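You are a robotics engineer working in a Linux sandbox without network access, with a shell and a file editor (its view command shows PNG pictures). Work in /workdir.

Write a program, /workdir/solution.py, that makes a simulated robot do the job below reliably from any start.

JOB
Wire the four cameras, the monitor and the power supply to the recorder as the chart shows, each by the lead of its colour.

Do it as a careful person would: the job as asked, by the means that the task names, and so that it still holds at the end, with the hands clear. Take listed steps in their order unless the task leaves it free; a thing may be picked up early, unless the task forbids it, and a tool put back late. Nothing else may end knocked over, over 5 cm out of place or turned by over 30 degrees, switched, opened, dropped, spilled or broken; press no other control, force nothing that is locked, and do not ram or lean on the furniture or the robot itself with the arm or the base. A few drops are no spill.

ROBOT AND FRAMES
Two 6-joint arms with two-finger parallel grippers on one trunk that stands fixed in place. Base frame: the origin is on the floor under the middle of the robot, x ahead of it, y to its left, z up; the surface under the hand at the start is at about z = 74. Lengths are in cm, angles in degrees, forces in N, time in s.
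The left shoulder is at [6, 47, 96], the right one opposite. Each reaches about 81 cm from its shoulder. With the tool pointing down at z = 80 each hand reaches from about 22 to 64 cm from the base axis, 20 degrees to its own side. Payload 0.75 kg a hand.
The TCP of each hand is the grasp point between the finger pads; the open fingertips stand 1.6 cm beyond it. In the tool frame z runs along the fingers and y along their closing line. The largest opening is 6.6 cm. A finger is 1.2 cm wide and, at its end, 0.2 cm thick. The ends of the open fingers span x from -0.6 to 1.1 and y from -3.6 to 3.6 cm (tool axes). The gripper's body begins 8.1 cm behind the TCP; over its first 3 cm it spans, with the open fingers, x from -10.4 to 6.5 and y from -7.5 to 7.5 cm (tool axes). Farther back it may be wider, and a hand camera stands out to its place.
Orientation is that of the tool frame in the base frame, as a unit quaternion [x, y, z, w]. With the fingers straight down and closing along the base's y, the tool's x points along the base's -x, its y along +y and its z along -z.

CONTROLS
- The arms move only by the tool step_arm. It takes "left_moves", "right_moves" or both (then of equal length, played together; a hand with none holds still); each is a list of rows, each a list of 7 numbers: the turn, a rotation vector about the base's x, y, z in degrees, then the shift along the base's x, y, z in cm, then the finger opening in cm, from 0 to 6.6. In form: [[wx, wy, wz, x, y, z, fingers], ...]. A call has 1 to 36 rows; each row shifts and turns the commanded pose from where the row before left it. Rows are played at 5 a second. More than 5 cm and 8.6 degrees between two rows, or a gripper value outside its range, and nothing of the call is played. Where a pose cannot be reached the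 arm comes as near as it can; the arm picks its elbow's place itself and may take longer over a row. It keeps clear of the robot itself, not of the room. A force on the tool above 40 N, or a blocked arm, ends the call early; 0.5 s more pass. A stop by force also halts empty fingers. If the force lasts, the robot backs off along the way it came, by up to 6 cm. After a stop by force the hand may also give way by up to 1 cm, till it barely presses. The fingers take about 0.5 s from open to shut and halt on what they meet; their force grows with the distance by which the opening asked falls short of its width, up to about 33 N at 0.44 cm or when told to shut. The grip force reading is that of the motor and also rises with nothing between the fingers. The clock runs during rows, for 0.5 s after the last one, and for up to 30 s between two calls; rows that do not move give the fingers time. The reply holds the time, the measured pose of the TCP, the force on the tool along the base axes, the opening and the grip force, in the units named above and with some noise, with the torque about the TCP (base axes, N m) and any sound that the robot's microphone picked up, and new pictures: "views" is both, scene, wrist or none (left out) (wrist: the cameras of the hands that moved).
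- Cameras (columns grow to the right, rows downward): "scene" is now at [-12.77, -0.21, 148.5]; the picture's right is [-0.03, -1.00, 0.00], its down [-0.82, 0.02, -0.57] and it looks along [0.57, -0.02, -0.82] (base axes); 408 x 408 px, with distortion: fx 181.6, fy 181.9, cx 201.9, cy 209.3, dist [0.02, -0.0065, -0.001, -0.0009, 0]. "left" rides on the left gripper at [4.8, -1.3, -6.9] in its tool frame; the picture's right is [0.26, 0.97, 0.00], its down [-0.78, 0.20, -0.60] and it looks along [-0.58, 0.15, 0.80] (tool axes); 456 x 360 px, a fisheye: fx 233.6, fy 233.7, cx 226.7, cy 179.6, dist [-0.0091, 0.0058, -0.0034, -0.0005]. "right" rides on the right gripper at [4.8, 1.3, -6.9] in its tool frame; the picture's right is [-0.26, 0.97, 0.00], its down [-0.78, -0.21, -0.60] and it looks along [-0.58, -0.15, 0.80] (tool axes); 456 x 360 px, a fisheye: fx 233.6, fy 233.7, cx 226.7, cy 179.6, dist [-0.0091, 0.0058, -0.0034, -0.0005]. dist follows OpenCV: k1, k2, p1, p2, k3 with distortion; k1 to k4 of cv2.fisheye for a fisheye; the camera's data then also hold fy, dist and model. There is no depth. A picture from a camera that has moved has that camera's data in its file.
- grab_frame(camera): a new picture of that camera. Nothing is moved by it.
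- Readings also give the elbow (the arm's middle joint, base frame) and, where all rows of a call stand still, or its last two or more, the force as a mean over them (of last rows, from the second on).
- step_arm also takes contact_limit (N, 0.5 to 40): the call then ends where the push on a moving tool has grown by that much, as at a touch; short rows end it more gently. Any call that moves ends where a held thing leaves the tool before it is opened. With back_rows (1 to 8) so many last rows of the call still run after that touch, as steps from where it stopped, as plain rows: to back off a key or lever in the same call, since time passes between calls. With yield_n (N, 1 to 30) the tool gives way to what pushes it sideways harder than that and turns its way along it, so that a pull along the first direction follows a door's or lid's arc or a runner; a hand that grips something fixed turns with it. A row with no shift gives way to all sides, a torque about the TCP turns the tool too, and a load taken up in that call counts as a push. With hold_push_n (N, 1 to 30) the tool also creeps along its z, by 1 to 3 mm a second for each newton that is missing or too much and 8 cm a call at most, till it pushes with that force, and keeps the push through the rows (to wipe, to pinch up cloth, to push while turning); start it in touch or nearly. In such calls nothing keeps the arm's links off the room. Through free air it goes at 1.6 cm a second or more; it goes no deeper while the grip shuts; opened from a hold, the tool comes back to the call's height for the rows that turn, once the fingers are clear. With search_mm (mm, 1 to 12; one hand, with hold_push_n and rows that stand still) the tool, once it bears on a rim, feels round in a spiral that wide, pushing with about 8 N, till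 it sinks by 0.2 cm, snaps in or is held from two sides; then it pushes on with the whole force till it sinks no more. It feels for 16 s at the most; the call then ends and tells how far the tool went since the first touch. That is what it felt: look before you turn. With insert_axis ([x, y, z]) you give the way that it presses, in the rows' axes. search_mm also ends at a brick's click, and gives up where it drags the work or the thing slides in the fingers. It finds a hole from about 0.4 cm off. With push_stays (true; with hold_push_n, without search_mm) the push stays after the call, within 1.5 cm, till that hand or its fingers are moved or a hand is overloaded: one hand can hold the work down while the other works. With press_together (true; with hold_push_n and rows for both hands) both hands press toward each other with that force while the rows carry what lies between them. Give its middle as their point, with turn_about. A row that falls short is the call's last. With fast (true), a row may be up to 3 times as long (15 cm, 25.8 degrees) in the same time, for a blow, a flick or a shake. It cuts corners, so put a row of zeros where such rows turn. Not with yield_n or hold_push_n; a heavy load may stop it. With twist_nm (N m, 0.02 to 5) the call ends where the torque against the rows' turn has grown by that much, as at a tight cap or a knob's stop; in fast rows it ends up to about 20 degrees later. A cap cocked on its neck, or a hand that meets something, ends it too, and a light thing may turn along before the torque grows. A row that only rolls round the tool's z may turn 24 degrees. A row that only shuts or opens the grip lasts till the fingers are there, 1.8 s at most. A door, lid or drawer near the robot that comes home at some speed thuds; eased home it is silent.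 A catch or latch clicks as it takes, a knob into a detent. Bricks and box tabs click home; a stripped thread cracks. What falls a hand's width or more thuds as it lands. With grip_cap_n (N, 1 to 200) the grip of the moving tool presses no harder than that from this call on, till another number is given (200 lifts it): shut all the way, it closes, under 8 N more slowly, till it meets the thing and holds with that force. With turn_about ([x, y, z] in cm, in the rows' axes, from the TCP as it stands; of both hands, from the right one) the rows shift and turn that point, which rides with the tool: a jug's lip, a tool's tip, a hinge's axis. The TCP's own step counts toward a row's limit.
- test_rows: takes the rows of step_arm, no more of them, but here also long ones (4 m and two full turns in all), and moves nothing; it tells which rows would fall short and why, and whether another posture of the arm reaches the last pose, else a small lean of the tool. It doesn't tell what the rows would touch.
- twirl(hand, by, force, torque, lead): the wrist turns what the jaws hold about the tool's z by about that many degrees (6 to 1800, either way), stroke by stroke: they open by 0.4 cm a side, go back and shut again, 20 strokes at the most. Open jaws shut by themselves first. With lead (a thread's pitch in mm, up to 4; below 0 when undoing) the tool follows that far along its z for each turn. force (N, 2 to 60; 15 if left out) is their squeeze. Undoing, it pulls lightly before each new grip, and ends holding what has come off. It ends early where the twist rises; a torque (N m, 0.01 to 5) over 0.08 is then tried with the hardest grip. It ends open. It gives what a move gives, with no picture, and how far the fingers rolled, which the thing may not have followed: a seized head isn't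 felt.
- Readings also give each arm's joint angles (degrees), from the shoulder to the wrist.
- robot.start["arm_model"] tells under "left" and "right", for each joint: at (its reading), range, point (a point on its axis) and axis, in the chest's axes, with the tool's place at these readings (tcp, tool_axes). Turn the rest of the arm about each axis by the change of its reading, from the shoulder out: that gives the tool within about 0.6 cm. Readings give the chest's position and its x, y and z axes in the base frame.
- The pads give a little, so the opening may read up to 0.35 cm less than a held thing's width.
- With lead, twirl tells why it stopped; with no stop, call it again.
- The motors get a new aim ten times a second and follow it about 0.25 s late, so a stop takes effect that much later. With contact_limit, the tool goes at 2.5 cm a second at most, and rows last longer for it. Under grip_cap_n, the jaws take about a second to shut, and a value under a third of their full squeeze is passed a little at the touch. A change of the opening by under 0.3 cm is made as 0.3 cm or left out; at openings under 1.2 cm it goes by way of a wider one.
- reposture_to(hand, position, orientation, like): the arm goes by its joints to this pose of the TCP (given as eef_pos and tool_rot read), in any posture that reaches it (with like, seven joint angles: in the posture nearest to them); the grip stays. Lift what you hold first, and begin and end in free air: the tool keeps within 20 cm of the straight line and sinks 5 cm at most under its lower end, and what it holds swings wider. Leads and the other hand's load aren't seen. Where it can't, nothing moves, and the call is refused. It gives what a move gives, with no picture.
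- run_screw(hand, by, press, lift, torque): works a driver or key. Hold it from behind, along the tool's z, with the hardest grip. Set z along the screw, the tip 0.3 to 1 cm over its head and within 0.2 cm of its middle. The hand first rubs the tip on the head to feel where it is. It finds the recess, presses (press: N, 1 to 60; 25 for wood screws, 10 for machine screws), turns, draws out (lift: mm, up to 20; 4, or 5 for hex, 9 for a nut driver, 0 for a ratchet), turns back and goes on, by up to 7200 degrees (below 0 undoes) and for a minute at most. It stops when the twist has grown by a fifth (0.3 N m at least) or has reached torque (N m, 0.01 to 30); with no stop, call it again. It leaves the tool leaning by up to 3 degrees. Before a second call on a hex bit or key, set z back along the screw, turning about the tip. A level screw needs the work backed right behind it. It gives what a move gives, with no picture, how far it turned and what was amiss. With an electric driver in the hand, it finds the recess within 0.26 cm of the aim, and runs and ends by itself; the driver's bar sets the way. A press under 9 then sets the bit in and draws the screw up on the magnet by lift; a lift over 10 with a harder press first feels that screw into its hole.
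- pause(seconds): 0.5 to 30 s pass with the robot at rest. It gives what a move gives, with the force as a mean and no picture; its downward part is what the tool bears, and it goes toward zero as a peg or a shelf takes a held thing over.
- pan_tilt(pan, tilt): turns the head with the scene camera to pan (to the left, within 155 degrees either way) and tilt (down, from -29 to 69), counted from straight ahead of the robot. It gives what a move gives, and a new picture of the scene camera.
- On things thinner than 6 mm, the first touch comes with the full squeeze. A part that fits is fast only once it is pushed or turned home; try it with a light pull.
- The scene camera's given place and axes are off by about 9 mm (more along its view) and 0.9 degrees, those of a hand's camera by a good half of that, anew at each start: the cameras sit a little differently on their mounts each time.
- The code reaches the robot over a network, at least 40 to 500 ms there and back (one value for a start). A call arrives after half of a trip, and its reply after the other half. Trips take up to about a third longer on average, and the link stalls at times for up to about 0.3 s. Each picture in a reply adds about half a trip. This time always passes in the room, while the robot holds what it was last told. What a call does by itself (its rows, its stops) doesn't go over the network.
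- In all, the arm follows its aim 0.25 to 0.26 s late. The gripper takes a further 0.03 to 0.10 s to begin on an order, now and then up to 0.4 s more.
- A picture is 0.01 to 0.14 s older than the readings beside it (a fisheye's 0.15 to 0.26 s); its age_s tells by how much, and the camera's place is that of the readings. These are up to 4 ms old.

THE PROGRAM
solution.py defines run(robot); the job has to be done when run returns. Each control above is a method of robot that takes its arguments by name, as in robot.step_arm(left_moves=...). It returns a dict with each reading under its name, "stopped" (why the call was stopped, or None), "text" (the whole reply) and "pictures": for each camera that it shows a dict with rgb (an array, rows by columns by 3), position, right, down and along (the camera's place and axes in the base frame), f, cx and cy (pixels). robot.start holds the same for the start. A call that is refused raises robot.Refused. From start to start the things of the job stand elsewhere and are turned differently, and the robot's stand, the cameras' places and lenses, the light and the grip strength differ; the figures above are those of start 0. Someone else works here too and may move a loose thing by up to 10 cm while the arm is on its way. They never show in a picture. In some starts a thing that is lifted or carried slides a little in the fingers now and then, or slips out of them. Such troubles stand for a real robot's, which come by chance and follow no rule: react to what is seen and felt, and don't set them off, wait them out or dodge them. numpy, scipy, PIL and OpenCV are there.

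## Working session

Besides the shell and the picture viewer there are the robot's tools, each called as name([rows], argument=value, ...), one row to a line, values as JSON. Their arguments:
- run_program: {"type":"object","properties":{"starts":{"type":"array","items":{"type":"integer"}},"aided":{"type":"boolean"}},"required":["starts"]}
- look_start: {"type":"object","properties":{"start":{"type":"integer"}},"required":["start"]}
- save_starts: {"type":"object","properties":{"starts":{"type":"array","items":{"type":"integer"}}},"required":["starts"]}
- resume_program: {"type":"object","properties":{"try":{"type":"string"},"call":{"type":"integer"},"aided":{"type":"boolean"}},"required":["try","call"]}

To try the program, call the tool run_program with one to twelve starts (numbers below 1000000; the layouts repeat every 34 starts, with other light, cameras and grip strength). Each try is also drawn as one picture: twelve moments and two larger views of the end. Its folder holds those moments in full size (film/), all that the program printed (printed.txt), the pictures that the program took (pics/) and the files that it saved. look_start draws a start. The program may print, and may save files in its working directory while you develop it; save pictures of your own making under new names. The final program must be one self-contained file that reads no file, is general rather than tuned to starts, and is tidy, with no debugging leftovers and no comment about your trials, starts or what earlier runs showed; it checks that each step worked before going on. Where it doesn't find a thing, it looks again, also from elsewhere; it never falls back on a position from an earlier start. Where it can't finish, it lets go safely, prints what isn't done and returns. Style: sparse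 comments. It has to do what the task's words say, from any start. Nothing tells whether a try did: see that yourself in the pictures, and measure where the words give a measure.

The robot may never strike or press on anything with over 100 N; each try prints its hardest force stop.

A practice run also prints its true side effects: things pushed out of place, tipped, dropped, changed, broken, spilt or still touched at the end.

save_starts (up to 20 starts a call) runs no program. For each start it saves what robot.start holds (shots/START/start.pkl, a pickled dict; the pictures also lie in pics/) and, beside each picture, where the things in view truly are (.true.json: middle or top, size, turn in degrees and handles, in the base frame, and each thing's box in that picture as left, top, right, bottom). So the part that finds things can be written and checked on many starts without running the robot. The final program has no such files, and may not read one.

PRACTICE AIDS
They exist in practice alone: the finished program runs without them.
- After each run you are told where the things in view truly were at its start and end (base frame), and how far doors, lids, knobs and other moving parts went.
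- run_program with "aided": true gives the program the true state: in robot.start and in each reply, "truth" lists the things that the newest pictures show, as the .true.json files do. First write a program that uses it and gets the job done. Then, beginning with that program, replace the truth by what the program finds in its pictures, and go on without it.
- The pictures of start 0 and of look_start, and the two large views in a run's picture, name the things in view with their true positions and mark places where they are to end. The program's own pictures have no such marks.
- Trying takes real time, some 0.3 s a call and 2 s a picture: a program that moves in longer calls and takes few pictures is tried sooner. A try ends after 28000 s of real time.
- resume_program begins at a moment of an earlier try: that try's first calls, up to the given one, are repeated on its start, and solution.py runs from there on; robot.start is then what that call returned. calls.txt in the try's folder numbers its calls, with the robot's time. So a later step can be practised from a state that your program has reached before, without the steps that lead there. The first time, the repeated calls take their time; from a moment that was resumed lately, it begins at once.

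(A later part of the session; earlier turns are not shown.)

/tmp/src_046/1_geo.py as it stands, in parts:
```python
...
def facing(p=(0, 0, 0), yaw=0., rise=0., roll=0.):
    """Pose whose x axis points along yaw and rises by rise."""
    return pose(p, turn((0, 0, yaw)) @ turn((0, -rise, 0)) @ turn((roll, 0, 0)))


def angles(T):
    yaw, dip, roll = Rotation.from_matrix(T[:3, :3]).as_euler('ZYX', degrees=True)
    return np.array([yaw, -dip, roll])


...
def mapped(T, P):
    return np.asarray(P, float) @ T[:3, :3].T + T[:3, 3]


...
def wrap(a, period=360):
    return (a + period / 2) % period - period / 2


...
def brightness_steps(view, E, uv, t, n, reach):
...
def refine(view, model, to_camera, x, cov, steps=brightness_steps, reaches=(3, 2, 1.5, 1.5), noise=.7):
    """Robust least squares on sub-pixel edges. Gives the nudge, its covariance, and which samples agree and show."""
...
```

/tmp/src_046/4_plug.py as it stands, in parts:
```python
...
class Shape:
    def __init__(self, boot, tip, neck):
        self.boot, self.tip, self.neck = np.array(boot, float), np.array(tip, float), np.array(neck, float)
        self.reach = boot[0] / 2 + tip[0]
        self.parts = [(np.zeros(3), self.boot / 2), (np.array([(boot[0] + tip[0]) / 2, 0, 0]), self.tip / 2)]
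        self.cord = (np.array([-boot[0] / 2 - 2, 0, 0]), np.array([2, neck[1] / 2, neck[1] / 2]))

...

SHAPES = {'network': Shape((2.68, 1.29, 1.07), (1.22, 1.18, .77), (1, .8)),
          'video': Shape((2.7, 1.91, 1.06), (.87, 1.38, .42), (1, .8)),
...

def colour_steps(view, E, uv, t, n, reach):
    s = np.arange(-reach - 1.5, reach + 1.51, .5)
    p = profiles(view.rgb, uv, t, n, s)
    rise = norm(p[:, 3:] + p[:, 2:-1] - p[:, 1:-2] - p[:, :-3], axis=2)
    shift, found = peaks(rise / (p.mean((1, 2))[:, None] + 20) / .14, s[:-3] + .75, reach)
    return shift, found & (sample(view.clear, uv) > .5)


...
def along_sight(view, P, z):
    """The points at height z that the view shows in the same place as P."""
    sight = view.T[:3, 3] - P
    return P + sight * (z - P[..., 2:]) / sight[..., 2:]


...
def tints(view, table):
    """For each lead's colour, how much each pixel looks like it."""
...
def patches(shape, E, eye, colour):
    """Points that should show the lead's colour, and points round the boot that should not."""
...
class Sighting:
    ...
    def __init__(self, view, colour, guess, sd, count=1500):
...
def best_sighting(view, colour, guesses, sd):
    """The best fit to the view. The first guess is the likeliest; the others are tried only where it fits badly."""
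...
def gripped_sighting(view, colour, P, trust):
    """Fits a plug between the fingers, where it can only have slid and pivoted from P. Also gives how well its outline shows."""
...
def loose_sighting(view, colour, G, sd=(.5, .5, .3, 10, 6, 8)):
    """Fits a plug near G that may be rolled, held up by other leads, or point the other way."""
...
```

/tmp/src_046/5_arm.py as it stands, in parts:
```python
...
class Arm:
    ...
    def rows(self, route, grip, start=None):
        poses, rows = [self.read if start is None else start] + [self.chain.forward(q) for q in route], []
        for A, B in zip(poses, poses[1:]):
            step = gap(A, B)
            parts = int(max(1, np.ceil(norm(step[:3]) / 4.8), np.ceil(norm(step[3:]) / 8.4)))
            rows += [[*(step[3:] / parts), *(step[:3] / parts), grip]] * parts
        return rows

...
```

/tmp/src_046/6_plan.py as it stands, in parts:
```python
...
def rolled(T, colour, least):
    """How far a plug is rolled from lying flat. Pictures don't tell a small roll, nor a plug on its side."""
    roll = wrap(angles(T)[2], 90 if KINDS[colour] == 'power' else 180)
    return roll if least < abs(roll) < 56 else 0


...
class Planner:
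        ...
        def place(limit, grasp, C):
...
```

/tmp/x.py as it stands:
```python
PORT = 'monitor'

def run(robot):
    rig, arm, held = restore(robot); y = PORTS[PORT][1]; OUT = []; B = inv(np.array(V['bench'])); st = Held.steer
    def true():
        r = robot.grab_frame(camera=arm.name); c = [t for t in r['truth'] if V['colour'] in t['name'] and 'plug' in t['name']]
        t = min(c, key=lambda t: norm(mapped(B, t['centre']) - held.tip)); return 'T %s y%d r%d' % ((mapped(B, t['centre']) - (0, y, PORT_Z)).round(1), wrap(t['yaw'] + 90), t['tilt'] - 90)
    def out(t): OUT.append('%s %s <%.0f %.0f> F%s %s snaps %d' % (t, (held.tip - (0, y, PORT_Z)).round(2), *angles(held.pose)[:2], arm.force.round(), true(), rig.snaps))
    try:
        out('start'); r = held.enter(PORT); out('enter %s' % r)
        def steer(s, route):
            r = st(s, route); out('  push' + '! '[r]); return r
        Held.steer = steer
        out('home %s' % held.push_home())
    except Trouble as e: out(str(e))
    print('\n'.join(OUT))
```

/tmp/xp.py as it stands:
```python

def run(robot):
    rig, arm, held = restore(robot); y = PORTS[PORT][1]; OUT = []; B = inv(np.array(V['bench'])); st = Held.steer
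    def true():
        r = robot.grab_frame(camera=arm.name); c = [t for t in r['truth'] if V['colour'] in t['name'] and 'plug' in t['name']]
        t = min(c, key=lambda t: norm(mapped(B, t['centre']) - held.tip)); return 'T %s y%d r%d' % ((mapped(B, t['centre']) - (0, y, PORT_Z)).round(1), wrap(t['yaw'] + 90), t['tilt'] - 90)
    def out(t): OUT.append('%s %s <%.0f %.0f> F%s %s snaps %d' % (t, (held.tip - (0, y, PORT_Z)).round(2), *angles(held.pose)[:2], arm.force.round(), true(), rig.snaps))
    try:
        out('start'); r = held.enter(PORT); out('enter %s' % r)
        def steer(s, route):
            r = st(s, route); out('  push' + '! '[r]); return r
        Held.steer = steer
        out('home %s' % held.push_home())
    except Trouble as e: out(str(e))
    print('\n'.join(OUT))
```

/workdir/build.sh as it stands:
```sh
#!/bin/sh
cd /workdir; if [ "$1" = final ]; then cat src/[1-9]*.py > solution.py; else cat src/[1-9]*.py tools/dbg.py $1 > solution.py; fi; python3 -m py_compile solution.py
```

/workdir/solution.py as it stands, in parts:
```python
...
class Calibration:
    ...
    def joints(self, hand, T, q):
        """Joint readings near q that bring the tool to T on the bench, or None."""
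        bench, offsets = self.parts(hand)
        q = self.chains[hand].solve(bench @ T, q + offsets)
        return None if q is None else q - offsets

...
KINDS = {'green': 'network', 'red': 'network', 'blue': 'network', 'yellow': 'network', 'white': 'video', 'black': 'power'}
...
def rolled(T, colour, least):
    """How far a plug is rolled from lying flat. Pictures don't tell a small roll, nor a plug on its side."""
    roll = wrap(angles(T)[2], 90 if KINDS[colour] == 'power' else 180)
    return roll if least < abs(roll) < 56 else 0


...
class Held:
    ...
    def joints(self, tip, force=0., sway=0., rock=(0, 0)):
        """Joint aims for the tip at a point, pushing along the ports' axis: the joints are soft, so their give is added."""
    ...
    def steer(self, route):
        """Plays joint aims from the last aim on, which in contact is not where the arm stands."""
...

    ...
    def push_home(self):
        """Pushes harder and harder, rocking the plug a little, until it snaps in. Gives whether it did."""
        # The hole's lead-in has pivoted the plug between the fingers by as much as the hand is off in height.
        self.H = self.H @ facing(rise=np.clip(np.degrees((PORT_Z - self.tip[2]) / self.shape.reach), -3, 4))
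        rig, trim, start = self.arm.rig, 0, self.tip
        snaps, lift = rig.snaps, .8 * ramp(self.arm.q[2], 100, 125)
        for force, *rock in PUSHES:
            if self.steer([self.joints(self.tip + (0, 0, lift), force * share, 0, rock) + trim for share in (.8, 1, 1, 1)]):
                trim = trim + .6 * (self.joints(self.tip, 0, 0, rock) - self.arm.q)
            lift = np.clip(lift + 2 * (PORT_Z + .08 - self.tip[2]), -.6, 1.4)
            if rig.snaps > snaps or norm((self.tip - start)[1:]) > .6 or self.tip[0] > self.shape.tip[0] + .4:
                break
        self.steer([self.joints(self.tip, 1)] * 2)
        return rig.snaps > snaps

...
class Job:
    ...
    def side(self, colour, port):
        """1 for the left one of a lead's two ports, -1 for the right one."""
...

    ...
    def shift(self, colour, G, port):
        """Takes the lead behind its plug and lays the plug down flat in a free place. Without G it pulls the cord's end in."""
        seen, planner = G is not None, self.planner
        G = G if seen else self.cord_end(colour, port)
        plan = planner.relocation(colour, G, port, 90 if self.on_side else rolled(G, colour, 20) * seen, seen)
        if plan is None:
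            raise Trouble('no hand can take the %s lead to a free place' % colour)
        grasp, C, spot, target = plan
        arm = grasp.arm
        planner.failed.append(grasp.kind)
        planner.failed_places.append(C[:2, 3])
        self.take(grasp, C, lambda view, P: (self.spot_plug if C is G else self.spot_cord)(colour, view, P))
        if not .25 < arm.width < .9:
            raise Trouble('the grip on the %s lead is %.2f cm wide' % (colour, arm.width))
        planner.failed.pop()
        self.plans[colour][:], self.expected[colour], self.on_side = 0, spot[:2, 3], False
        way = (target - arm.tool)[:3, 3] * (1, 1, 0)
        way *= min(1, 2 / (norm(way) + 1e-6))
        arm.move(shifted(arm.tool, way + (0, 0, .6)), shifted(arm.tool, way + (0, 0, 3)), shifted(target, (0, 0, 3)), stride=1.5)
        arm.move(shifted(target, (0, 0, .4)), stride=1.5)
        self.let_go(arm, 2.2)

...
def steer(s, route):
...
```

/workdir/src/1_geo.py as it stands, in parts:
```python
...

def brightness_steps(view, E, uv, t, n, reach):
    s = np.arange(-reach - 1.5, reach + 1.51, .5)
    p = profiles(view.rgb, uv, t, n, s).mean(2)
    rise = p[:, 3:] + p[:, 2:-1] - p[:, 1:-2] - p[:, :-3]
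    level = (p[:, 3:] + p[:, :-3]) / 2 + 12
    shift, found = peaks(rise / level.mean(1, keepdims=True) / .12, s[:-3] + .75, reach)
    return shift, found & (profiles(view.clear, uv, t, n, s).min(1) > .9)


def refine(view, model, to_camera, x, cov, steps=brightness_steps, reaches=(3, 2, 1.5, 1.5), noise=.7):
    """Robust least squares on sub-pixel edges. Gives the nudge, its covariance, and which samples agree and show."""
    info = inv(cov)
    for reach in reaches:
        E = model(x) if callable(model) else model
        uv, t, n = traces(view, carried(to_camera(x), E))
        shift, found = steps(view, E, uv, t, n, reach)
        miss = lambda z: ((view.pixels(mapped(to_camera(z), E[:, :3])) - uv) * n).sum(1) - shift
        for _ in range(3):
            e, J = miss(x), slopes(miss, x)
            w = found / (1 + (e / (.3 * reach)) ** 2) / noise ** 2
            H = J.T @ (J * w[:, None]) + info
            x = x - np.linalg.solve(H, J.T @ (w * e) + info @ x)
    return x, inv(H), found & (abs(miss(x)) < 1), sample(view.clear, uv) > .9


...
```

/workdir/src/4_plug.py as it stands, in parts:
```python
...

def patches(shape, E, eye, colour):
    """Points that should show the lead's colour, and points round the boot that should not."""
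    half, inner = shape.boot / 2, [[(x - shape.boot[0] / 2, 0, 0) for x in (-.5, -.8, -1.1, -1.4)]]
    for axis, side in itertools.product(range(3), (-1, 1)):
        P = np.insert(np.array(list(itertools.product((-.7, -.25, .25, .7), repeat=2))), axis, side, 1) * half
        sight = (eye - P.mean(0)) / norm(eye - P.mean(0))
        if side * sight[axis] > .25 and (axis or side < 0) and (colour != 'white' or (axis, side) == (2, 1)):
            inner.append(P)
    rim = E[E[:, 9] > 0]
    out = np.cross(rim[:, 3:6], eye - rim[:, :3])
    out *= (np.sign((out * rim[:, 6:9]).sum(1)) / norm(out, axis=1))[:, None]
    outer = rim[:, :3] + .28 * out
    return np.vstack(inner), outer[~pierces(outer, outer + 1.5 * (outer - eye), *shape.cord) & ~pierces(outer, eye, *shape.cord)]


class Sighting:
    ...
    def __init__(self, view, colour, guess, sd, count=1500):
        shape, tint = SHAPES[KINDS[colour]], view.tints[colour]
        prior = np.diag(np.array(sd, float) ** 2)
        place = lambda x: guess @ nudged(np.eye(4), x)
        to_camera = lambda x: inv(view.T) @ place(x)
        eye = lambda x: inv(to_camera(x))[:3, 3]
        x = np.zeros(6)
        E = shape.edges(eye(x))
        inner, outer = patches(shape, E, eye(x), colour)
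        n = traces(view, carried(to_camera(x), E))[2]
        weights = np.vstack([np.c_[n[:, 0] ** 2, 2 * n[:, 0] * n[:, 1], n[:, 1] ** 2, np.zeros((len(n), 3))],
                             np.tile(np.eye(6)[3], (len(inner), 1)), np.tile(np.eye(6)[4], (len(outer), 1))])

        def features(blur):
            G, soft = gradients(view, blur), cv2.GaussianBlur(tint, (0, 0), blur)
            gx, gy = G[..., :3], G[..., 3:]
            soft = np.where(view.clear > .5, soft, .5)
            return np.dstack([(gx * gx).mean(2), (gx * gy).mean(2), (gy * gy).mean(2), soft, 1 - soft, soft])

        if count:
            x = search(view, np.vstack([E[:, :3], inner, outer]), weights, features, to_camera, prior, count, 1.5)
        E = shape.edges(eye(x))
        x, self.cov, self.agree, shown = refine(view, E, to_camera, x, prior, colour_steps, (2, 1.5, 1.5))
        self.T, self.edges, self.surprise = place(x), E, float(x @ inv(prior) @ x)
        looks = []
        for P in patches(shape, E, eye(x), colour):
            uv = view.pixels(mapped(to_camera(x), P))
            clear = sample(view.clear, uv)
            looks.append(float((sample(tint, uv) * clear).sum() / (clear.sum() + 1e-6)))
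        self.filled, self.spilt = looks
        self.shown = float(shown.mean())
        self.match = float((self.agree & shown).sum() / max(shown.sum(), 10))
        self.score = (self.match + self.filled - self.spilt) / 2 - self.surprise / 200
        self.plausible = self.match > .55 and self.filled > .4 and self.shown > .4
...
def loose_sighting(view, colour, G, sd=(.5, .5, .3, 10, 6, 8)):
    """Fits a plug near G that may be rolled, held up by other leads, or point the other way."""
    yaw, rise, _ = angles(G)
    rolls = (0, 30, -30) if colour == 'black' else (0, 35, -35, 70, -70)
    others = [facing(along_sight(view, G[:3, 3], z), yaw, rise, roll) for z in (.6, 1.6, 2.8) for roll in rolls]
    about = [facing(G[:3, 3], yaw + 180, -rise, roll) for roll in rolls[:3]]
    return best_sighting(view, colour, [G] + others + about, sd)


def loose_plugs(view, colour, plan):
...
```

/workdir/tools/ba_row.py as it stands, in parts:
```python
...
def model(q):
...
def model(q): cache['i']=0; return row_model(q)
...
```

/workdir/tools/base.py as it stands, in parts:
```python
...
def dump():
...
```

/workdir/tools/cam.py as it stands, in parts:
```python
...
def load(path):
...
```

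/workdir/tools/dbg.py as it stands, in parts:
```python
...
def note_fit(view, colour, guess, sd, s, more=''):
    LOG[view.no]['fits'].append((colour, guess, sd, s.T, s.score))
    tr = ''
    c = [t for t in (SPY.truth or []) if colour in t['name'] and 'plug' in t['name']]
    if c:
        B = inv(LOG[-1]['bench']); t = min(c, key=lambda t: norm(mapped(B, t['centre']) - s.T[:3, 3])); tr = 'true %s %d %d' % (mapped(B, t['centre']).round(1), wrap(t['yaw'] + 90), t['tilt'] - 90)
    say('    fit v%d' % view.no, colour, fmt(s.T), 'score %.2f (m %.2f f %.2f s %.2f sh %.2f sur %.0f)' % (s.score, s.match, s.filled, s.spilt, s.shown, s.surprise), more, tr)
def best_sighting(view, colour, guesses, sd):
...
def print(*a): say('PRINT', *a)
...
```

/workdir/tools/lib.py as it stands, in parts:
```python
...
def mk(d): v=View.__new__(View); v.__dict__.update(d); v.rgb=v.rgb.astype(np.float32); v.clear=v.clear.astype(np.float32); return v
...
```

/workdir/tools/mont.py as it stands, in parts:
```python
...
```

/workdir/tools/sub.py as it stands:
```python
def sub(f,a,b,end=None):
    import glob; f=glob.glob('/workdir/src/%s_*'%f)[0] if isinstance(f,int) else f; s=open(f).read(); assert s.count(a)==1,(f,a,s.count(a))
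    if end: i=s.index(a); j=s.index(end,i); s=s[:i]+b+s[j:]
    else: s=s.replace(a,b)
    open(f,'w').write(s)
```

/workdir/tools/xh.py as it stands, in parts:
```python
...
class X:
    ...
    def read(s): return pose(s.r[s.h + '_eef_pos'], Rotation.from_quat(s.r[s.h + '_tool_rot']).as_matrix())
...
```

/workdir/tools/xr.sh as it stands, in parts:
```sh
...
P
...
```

View /workdir/v/a.png

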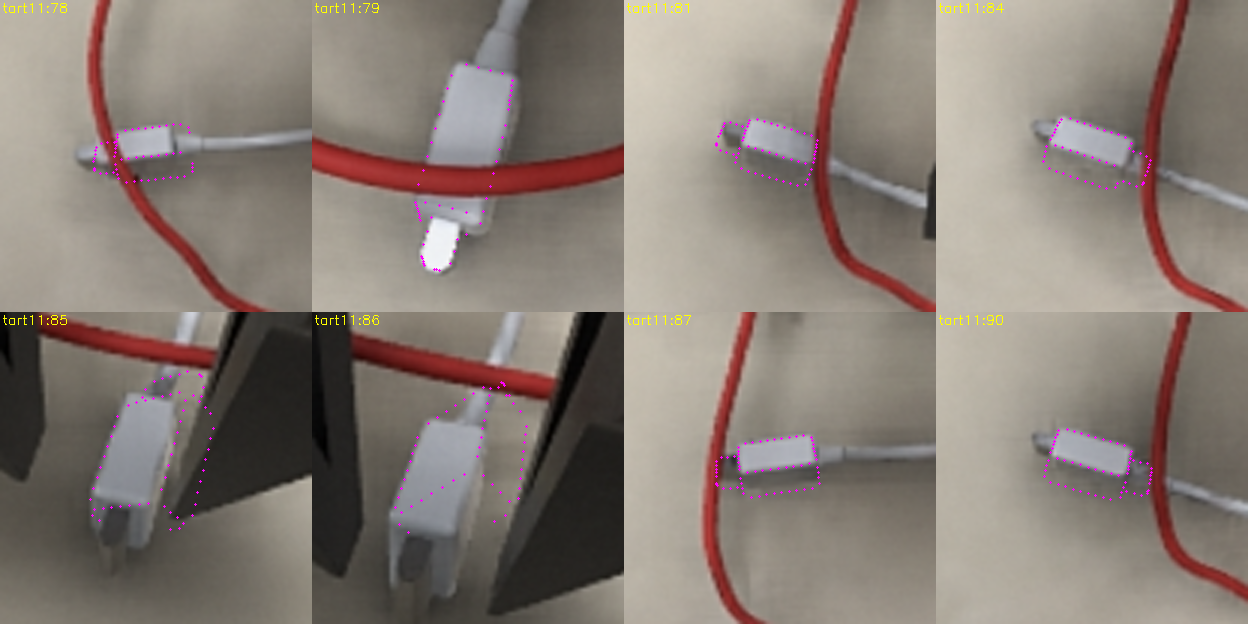

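```bash
cd /workdir; python3 - <<'P'
exec(open('tools/sub.py').read())
sub(4,'''def patches(shape, E, eye, colour):
    """Points that should show the lead's colour, and points round the boot that should not."""''','''def patches(shape, E, eye, up, colour):
    """Points that should show the lead's colour, and points round the boot that should not. White shows only on top."""''')
sub(4,"(colour != 'white' or (axis, side) == (2, 1))","(colour != 'white' or side * up[axis] == abs(up).max())")
sub(4,"inner, outer = patches(shape, E, eye(x), colour)","inner, outer = patches(shape, E, eye(x), guess[2, :3], colour)")
sub(4,"for P in patches(shape, E, eye(x), colour):","for P in patches(shape, E, eye(x), self.T[2, :3], colour):")
sub(4,'''    rolls = (0, 30, -30) if colour == 'black' else (0, 35, -35, 70, -70)
    others = [facing(along_sight(view, G[:3, 3], z), yaw, rise, roll) for z in (.6, 1.6, 2.8) for roll in rolls]
    about = [facing(G[:3, 3], yaw + 180, -rise, roll) for roll in rolls[:3]]
    return best_sighting(view, colour, [G] + others + about, sd)''','''    rolls = (0, 30, -30) if colour == 'black' else (0, 35, -35, 70, -70)
    others = [facing(along_sight(view, G[:3, 3], z), yaw, rise, roll) for z in (.6, 1.6, 2.8) for roll in rolls]
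    others += [facing(G[:3, 3], yaw + 180, -rise, roll) for roll in rolls[:3]]
    if colour == 'white':
        others += [facing(along_sight(view, G[:3, 3], z) - (0, 0, z - .95), yaw + about, 0, 90) for z in (.95, 1.9) for about in (0, 180)]
    return best_sighting(view, colour, [G] + others, sd)''')
P
cat > /tmp/w2.py <<'P'
exec(open('/workdir/tools/lib.py').read())
import collections
part=int(sys.argv[1]); rows=[]
for d in sorted(glob.glob('runs/03[78]_start*')+glob.glob('runs/04[06]_start*'))[part::2]:
    L=pickle.load(open(d+'/log.pkl','rb')); flat=0
    for i,e in enumerate(L):
        for c,g,sd,T,sc in e['fits']:
            if c!='white' or isinstance(sd,str) or sd[0]!=.5: continue
            B=inv(e['bench']); ts=[t for t in e['truth'] if t['name']=='white video plug']
            if not ts: continue
            t=min(ts,key=lambda t:norm(mapped(B,t['centre'])-g[:3,3])); p=mapped(B,t['centre'])
            if norm(p[:2]-g[:2,3])>2.5: continue
            h=t['foot_top_z'][1]-t['foot_top_z'][0]; side=h>1.85 and abs(t['tilt']-90)<5
            if not side and h<1.4 and sc>.85:
                flat+=1
                if flat>2: continue
            v=mk(e['view']); v.tints=tints(v,v.table); s=loose_sighting(v,c,g)
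            rows.append((d[5:],i,side,h,t['tilt'],angles(T)[2],sc,angles(s.T)[2],s.score,norm(T[:2,3]-p[:2]),norm(s.T[:2,3]-p[:2]),wrap(angles(s.T)[0]-angles(T)[0])))
pickle.dump(rows,open('/tmp/w2_%d.pkl'%part,'wb'))
P
time (OMP_NUM_THREADS=1 python3 /tmp/w2.py 0 & OMP_NUM_THREADS=1 python3 /tmp/w2.py 1; wait); python3 - <<'P'
import pickle,collections
R=sum((pickle.load(open('/tmp/w2_%d.pkl'%i,'rb')) for i in (0,1)),[])
w=lambda a:abs((a+90)%180-90)
print(len(R),collections.Counter((r[2],w(r[5])>56 and r[6]>.6,w(r[7])>56 and r[8]>.6) for r in R))
for r in R:
    if r[2] or w(r[7])>56 and r[8]>.55: print('%s v%d side %d h %.1f tilt %d | old %.0f %.2f | new %.0f %.2f | err %.1f %.1f dyaw %.0f'%r)
P
```

```text
335 Counter({(False, np.False_, np.False_): 277, (False, np.False_, True): 20, (False, True, True): 14, (True, np.False_, True): 11, (False, True, np.False_): 6, (True, True, True): 6, (True, np.False_, np.False_): 1})
038_start11 v105 side 1 h 1.9 tilt 93 | old -11 0.74 | new -11 0.75 | err 1.0 1.0 dyaw 0
046_start31 v88 side 0 h 3.4 tilt 71 | old 86 0.84 | new 86 0.86 | err 0.3 0.1 dyaw -2
046_start31 v97 side 0 h 3.4 tilt 71 | old 86 0.79 | new 88 0.88 | err 0.7 0.1 dyaw 1
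046_start31 v104 side 0 h 3.3 tilt 74 | old -32 0.85 | new 93 0.90 | err 1.3 1.4 dyaw 11
046_start31 v106 side 0 h 3.3 tilt 74 | old 83 0.82 | new 85 0.86 | err 0.8 0.6 dyaw -0
046_start31 v107 side 0 h 3.3 tilt 74 | old 88 0.77 | new 88 0.74 | err 1.4 1.2 dyaw 1
046_start31 v108 side 0 h 3.3 tilt 74 | old 85 0.67 | new 101 0.76 | err 1.7 1.0 dyaw -176
046_start31 v109 side 0 h 3.2 tilt 77 | old -54 0.79 | new 90 0.82 | err 0.4 0.7 dyaw 1
046_start31 v112 side 0 h 3.3 tilt 74 | old 86 0.86 | new 87 0.93 | err 0.6 0.6 dyaw 1
046_start31 v115 side 0 h 3.5 tilt 73 | old 93 0.81 | new -84 0.91 | err 0.6 0.7 dyaw -0
046_start31 v118 side 0 h 3.5 tilt 73 | old 90 0.82 | new -85 0.87 | err 0.7 0.7 dyaw -0
046_start31 v121 side 0 h 3.5 tilt 71 | old 92 0.84 | new 89 0.88 | err 0.6 0.6 dyaw -179
046_start31 v127 side 0 h 3.5 tilt 71 | old 34 0.60 | new -74 0.65 | err 1.3 1.4 dyaw -3
046_start31 v128 side 0 h 3.5 tilt 71 | old -56 0.86 | new 90 0.93 | err 0.5 0.4 dyaw -1
046_start31 v129 side 0 h 3.5 tilt 71 | old -12 0.73 | new 90 0.96 | err 0.8 0.3 dyaw 7
046_start31 v130 side 0 h 3.5 tilt 71 | old 17 0.83 | new 82 0.90 | err 0.4 0.2 dyaw -11
046_start31 v136 side 0 h 3.5 tilt 71 | old 59 0.76 | new -76 0.69 | err 2.1 1.2 dyaw -2
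046_start31 v137 side 0 h 3.5 tilt 71 | old 35 0.58 | new 81 0.64 | err 1.5 1.7 dyaw -2
046_start31 v138 side 0 h 3.5 tilt 71 | old 2 0.75 | new 90 0.92 | err 0.1 0.3 dyaw 1
046_start31 v139 side 0 h 3.5 tilt 71 | old -1 0.70 | new 69 0.92 | err 0.8 0.6 dyaw 5
046_start31 v140 side 0 h 3.5 tilt 71 | old 17 0.79 | new 83 0.89 | err 0.3 0.5 dyaw -12
046_start31 v148 side 0 h 3.5 tilt 71 | old 0 0.72 | new 88 0.88 | err 0.1 0.4 dyaw -2
046_start31 v150 side 0 h 3.5 tilt 71 | old 19 0.81 | new 82 0.89 | err 1.8 0.5 dyaw -12
046_start31 v202 side 0 h 1.2 tilt 90 | old -106 0.60 | new 67 0.63 | err 2.5 2.4 dyaw -179
046_start31 v257 side 0 h 1.3 tilt 92 | old -50 0.72 | new 67 0.64 | err 2.5 3.3 dyaw -177
046_start65 v99 side 0 h 1.2 tilt 90 | old -19 0.63 | new 95 0.83 | err 0.6 0.9 dyaw -180
046_start65 v100 side 0 h 1.2 tilt 90 | old -40 0.73 | new 74 0.80 | err 0.8 0.8 dyaw -1
037_start4 v79 side 0 h 1.5 tilt 87 | old -0 0.87 | new -58 0.92 | err 0.3 2.7 dyaw -1
046_start11 v70 side 0 h 2.6 tilt 96 | old -81 0.93 | new -81 0.95 | err 0.2 0.2 dyaw 1
046_start11 v71 side 1 h 2.0 tilt 90 | old 75 0.90 | new 75 0.92 | err 0.8 0.8 dyaw 0
046_start11 v72 side 0 h 2.6 tilt 96 | old -29 0.80 | new 97 0.89 | err 0.1 0.1 dyaw 1
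046_start11 v73 side 0 h 2.6 tilt 96 | old -77 0.96 | new 93 0.99 | err 0.4 0.2 dyaw -0
046_start11 v74 side 0 h 2.6 tilt 96 | old 82 0.91 | new 82 0.90 | err 0.5 0.5 dyaw 0
046_start11 v75 side 0 h 2.6 tilt 96 | old 38 0.84 | new 97 0.91 | err 0.2 0.1 dyaw 2
046_start11 v78 side 1 h 2.0 tilt 90 | old 37 0.65 | new 68 0.69 | err 1.1 1.5 dyaw 0
046_start11 v79 side 1 h 2.0 tilt 90 | old -91 0.87 | new 89 0.81 | err 0.8 0.8 dyaw -0
046_start11 v80 side 1 h 2.0 tilt 90 | old -94 0.88 | new 93 0.81 | err 0.8 0.6 dyaw -1
046_start11 v81 side 1 h 2.0 tilt 90 | old 36 0.71 | new -90 0.80 | err 0.7 0.8 dyaw -3
046_start11 v84 side 1 h 2.0 tilt 90 | old -42 0.71 | new 89 0.87 | err 0.5 0.7 dyaw 179
046_start11 v85 side 1 h 2.0 tilt 90 | old -40 0.65 | new 93 0.87 | err 0.3 0.6 dyaw 180
046_start11 v86 side 1 h 2.0 tilt 90 | old -46 0.69 | new 94 0.94 | err 0.8 0.6 dyaw 176
046_start11 v87 side 1 h 2.0 tilt 90 | old 36 0.79 | new -89 0.89 | err 0.4 0.5 dyaw -1
046_start11 v88 side 1 h 2.0 tilt 90 | old -95 0.92 | new 85 0.92 | err 0.7 0.7 dyaw 1
046_start11 v89 side 1 h 2.0 tilt 90 | old -86 0.82 | new -86 0.86 | err 0.7 0.7 dyaw 0
046_start11 v90 side 1 h 2.0 tilt 90 | old -42 0.73 | new -73 0.87 | err 0.2 1.0 dyaw -2
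046_start11 v91 side 1 h 2.0 tilt 90 | old -4 0.65 | new 94 0.90 | err 0.2 0.5 dyaw -180
046_start11 v92 side 1 h 2.0 tilt 90 | old -47 0.63 | new 93 0.90 | err 0.9 0.5 dyaw 178
046_start11 v93 side 1 h 2.0 tilt 90 | old -41 0.71 | new 101 0.88 | err 0.4 0.9 dyaw -2
046_start11 v96 side 1 h 2.0 tilt 90 | old 70 0.71 | new -73 0.88 | err 1.2 0.9 dyaw 0
046_start11 v97 side 1 h 2.0 tilt 90 | old -50 0.65 | new 94 0.88 | err 0.9 0.5 dyaw -2
046_start11 v98 side 0 h 2.6 tilt 95 | old -50 0.74 | new 77 0.90 | err 0.3 0.3 dyaw 0
046_start11 v99 side 0 h 2.6 tilt 95 | old -41 0.80 | new 82 0.90 | err 0.3 0.2 dyaw -1
real	4m54.432s
user	9m3.061s
sys	0m4.307s
```

```bash
cd /workdir; python3 - <<'P'
exec(open('tools/sub.py').read())
sub(6,'''    """How far a plug is rolled from lying flat. Pictures don't tell a small roll, nor a plug on its side."""
    roll = wrap(angles(T)[2], 90 if KINDS[colour] == 'power' else 180)
    return roll if least < abs(roll) < 56 else 0''','''    """How far a plug is rolled from lying flat. Pictures don't tell a small roll, nor a nearly square plug on its side."""
    roll = wrap(angles(T)[2], 90 if KINDS[colour] == 'power' else 180)
    return roll if least < abs(roll) and (abs(roll) < 56 or KINDS[colour] == 'video') else 0''')
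sub(7,"if not .25 < arm.width < .9:","if not .08 < arm.width < .9:")
sub(7,"        self.steer([self.joints(self.tip, 1)] * 2)\n        return rig.snaps > snaps","        self.steer([self.joints(self.tip, force, 0, rock) + trim for force in (9, 9, 3, 3)])\n        return rig.snaps > snaps")
P
./build.sh final; python3 - <<'P'
import ast,re,collections
s=open('/workdir/solution.py').read(); t=ast.parse(s)
st=collections.Counter(); ld=collections.Counter()
for n in ast.walk(t):
    if isinstance(n,ast.Attribute): (st if isinstance(n.ctx,ast.Store) else ld)[n.attr]+=1
    if isinstance(n,ast.Name): (st if isinstance(n.ctx,ast.Store) else ld)[n.id]+=1
    if isinstance(n,(ast.FunctionDef,ast.ClassDef)): st[n.name]+=1
print('never read',[k for k in st if not ld[k]])
for f in ast.walk(t):
    if isinstance(f,ast.FunctionDef):
        L={n.id for n in ast.walk(f) if isinstance(n,ast.Name) and isinstance(n.ctx,ast.Load)}
        S={n.id for n in ast.walk(f) if isinstance(n,ast.Name) and isinstance(n.ctx,ast.Store)}|{a.arg for a in f.args.args}
        if S-L-{'_','self'}: print(f.name,S-L-{'_','self'})
for a in ('cov','edges','agree','surprise','neck','force','shown','match','plausible','stated','width','grip','view','order','time'): print(a,len(re.findall(r'\.%s\b'%a,s)),end='; ')
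print(max(map(len,s.split('\n'))))
P
grep -n "\.cov\b\|\.edges\b\|\.agree\b\|\.neck\b\|\.force\b\|\.surprise" solution.py | cut -c1-150
```

```text
never read ['run', '__init__', '_']
brightness_steps {'E'}
colour_steps {'E'}
cov 6; edges 6; agree 2; surprise 2; neck 1; force 1; shown 3; match 5; plausible 2; stated 3; width 23; grip 7; view 7; order 3; time 4; 140
352:        self.cov = np.diag(np.r_[1.5, 1.5, .4, .2, .2, 1, self.JOINT_SD, self.JOINT_SD] ** 2)
374:        prior = J @ self.cov @ J.T + self.LOOSE
383:        gain = self.cov @ J.T @ info
385:        self.cov = self.cov - gain @ (prior - cov) @ gain.T
433:        self.boot, self.tip, self.neck = np.array(boot, float), np.array(tip, float), np.array(neck, float)
585:        E = shape.edges(eye(x))
599:        E = shape.edges(eye(x))
600:        x, self.cov, self.agree, shown = refine(view, E, to_camera, x, prior, colour_steps, (2, 1.5, 1.5))
601:        self.T, self.edges, self.surprise = place(x), E, float(x @ inv(prior) @ x)
609:        self.match = float((self.agree & shown).sum() / max(shown.sum(), 10))
610:        self.score = (self.match + self.filled - self.spilt) / 2 - self.surprise / 200
631:        E = shape.edges(inv(to_camera)[:3, 3])
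702:        self.width, self.force = get('grip_width'), np.array(get('wrist_force'))
813:        tool, view.edges = calibration.fit(view, self.name, self.q, self.read, self.mount)
857:                good += arm.look(view).edges >= 70
```

```bash
cd /workdir; python3 - <<'P'
exec(open('tools/sub.py').read())
sub(7,"self.joints(self.tip, force, 0, rock) + trim for force in (9, 9, 3, 3)","self.joints(self.tip, force, 0, rock) for force in (9, 9, 3, 3)")
sub(1,"def brightness_steps(view, E, uv, t, n, reach):","def brightness_steps(view, uv, t, n, reach):")
sub(1,'''def refine(view, model, to_camera, x, cov,''','''def refine(view, E, to_camera, x, cov,''')
sub(1,'''        E = model(x) if callable(model) else model
''','')
sub(1,"steps(view, E, uv, t, n, reach)","steps(view, uv, t, n, reach)")
sub(4,"def colour_steps(view, E, uv, t, n, reach):","def colour_steps(view, uv, t, n, reach):")
sub(4,'''    def __init__(self, boot, tip, neck):
        self.boot, self.tip, self.neck = np.array(boot, float), np.array(tip, float), np.array(neck, float)''','''    def __init__(self, boot, tip):
        self.boot, self.tip = np.array(boot, float), np.array(tip, float)''')
sub(4,"np.array([2, neck[1] / 2, neck[1] / 2])","np.array([2, .4, .4])")
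s=open('src/4_plug.py').read().replace(", (1, .8))",")"); open('src/4_plug.py','w').write(s)
sub(4,"x, self.cov, self.agree, shown = refine(","x, _, agree, shown = refine(")
sub(4,"self.T, self.edges, self.surprise = place(x), E, float(x @ inv(prior) @ x)\n        looks = []","self.T, looks = place(x), []")
sub(4,"float((self.agree & shown).sum()","float((agree & shown).sum()")
sub(4,"- self.surprise / 200","- x @ inv(prior) @ x / 200")
sub(5,"self.width, self.force = get('grip_width'), np.array(get('wrist_force'))","self.width = get('grip_width')")
s=open('tools/dbg.py').read().replace(" sur %.0f","").replace(", s.shown, s.surprise)",", s.shown)"); open('tools/dbg.py','w').write(s)
s=open('/tmp/xp.py').read().replace("F%s ","").replace("arm.force.round(), ",""); open('/tmp/xp.py','w').write(s)
P
grep -n "refine(" src/*.py | cut -c1-140; grep -n "SHAPES = " -A3 src/4_plug.py
(echo "PORT = 'VIDEO'"; cat /tmp/xp.py) > /tmp/x.py; tools/xr.sh 040_start31 18 /tmp/x.py; grep "fit v1[5-9] white" runs/040_start31/trace.txt | cut -c1-140
```

```text
src/1_geo.py:206:def refine(view, E, to_camera, x, cov, steps=brightness_steps, reaches=(3, 2, 1.5, 1.5), noise=.7):
src/1_geo.py:226:    return refine(view, E, to_camera, x, cov)
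src/4_plug.py:175:        x, _, agree, shown = refine(view, E, to_camera, x, prior, colour_steps, (2, 1.5, 1.5))
40:SHAPES = {'network': Shape((2.68, 1.29, 1.07), (1.22, 1.18, .77)),
41-          'video': Shape((2.7, 1.91, 1.06), (.87, 1.38, .42)),
42-          'power': Shape((2.68, 1.06, 1.06), (.95, .42, .42))}
43-
# call 64
 47   91     fit v15 white [-4.04 32.66 4.64 | 0 -1 0] score 0.89 (m 0.83 f 0.97 s 0.00 sh 0.56 sur 2) shows 11.7 true [-3.1 32.4  4.8] 0 -3
 60  116     fit v16 white [-20.69 -3.10 0.86 | -96 3 5] score 0.95 (m 0.92 f 1.00 s 0.00 sh 1.00 sur 2)  true [-20.4  -3.1   1.3] -96 -2
 62  122     fit v17 white [-20.75 -2.91 1.29 | -96 -1 3] score 0.99 (m 1.00 f 1.00 s 0.00 sh 1.00 sur 3)  true [-20.4  -3.1   1.3] -96 -2
 64  124     fit v18 white [-20.80 -2.81 1.45 | -94 -6 3] score 0.96 (m 0.92 f 1.00 s 0.00 sh 1.00 sur 1)  true [-20.5  -3.1   1.3] -96 -2
 68  133     fit v19 white [-9.43 9.36 5.38 | -2 0 2] score 0.92 (m 0.92 f 0.99 s 0.06 sh 0.69 sur 1) shows 15.5 true [-9.   9.1  5.4] -3 3
```

```bash
cd /workdir; python3 - <<'P'
exec(open('/workdir/tools/lib.py').read())
L=pickle.load(open('runs/046_start11/log.pkl','rb'))
for i in (84,103,104,105):
    e=L[i]; v=mk(e['view']); v.tints=tints(v,v.table)
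    for c,g,sd,T,sc in e['fits'][:1]:
        s=gripped_sighting(v,c,g,1)[0] if isinstance(sd,str) else loose_sighting(v,c,g)
        print(i,c,np.r_[T[:3,3],angles(T)].round(1),'%.2f'%sc,np.r_[s.T[:3,3],angles(s.T)].round(1),'%.2f'%s.score, rolled(s.T,c,20))
P
(echo "PORT = 'VIDEO'"; cat /tmp/xp.py) > /tmp/x.py; tools/xr.sh 040_start31 20 /tmp/x.py
```

```text
84 white [-10.4  26.4   0.7 -96.6  -3.4 -42.5] 0.71 [-10.2  26.3   0.9  83.8   1.6  85.2] 0.85 85.18675100725119
103 white [ -16.2   -4.8    0.7 -100.5    0.7    0.8] 0.95 [ -16.2   -4.8    0.7 -100.6    0.7    0.8] 0.95 0
104 white [ -16.3   -4.8    0.7 -100.6   -2.7   -0.7] 0.94 [ -16.2   -4.8    0.7 -100.8    1.2   -2.6] 0.91 0
105 white [ -9.3   9.7   5.   -0.4 -11.7   2.2] 0.88 [ -9.3   9.7   5.   -0.4 -11.7   2.3] 0.88 0
# call 70
```

resume_program(try="040_start31", call=70, aided=true)

```text
start 31: the program ran to its end; ended at 152 s after 12 calls; force stops 2, the hardest at 40 N; side effects: kit lead white b is still touched; picture: runs/047_start31/film.png
truly, at the start (base frame, cm): green network lead middle [26.2, 6.8, 74.3]; green network plug middle [26.8, 29.0, 74.6], turned -2.0 degrees; green network plug middle [25.8, -15.5, 74.6], turned 179.0 degrees; white video lead middle [27.2, 20.2, 74.8]; white video plug middle [32.3, 41.5, 74.6], turned -14.0 degrees; white video plug middle [20.2, 0.2, 72.3], turned 153.0 degrees; red network lead middle [33.6, 10.2, 74.3]; red network plug middle [39.2, 31.6, 74.6], turned -23.0 degrees; red network plug middle [30.2, -11.8, 74.6], turned 170.0 degrees; blue network lead middle [48.6, 5.3, 74.4]; blue network plug middle [45.8, 27.3, 74.7], turned 12.0 degrees; blue network plug middle [48.7, -16.9, 74.6], turned 175.0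 degrees; black power lead middle [47.1, 15.1, 74.3]; black power plug middle [45.8, 37.1, 74.6], turned 6.0 degrees; black power plug middle [46.3, -7.0, 74.6], turned 174.0 degrees; yellow network lead middle [36.4, 25.3, 74.5]
truly, at the end (base frame, cm): green network lead middle [28.1, 7.1, 74.3]; green network plug middle [27.1, 29.3, 74.6], turned 9.0 degrees; green network plug middle [25.8, -14.9, 74.6], turned 169.0 degrees; white video lead middle [38.3, 34.4, 75.7]; white video plug middle [48.5, 45.9, 77.7], turned -87.0 degrees; white video plug middle [48.5, 22.8, 77.8], turned -89.0 degrees; red network lead middle [33.7, 10.1, 74.3]; red network plug middle [39.2, 31.6, 74.6], turned -23.0 degrees; red network plug middle [30.2, -11.8, 74.6], turned 170.0 degrees; blue network lead middle [48.6, 5.3, 74.4]; blue network plug middle [45.8, 27.3, 74.7], turned 12.0 degrees; blue network plug middle [48.7, -16.9, 74.6], turned 175.0 degrees; black power lead middle [47.1, 15.1, 74.3]; black power plug middle [45.8, 37.1, 74.6], turned 6.0 degrees; black power plug middle [46.3, -7.0, 74.6], turned 174.0 degrees; yellow network lead middle [39.5, 26.4, 74.4]
start [-2.03 -0.05  0.92] <-0 3> T [-3.7 -0.4  0.9] y-1 r3 snaps 0
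enter True [0.14 0.01 0.27] <-1 1> T [-1.6 -0.3  0.2] y0 r-3 snaps 0
  push  [ 0.36 -0.02  0.05] <0 0> T [-1.4 -0.5  0.1] y1 r1 snaps 0
  push  [0.7  0.03 0.09] <-1 1> T [-1.  -0.5  0. ] y1 r2 snaps 1
  push  [ 0.76 -0.04  0.1 ] <-0 0> T [-1.  -0.5  0.1] y1 r1 snaps 1
home True [ 0.76 -0.04  0.1 ] <-0 0> T [-1.  -0.5  0.1] y1 r1 snaps 1
```

```bash
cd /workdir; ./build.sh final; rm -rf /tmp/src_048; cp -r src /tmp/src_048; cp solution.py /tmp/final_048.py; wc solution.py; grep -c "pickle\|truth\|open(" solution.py
```

```text
 1523 10253 75358 solution.py
0
```

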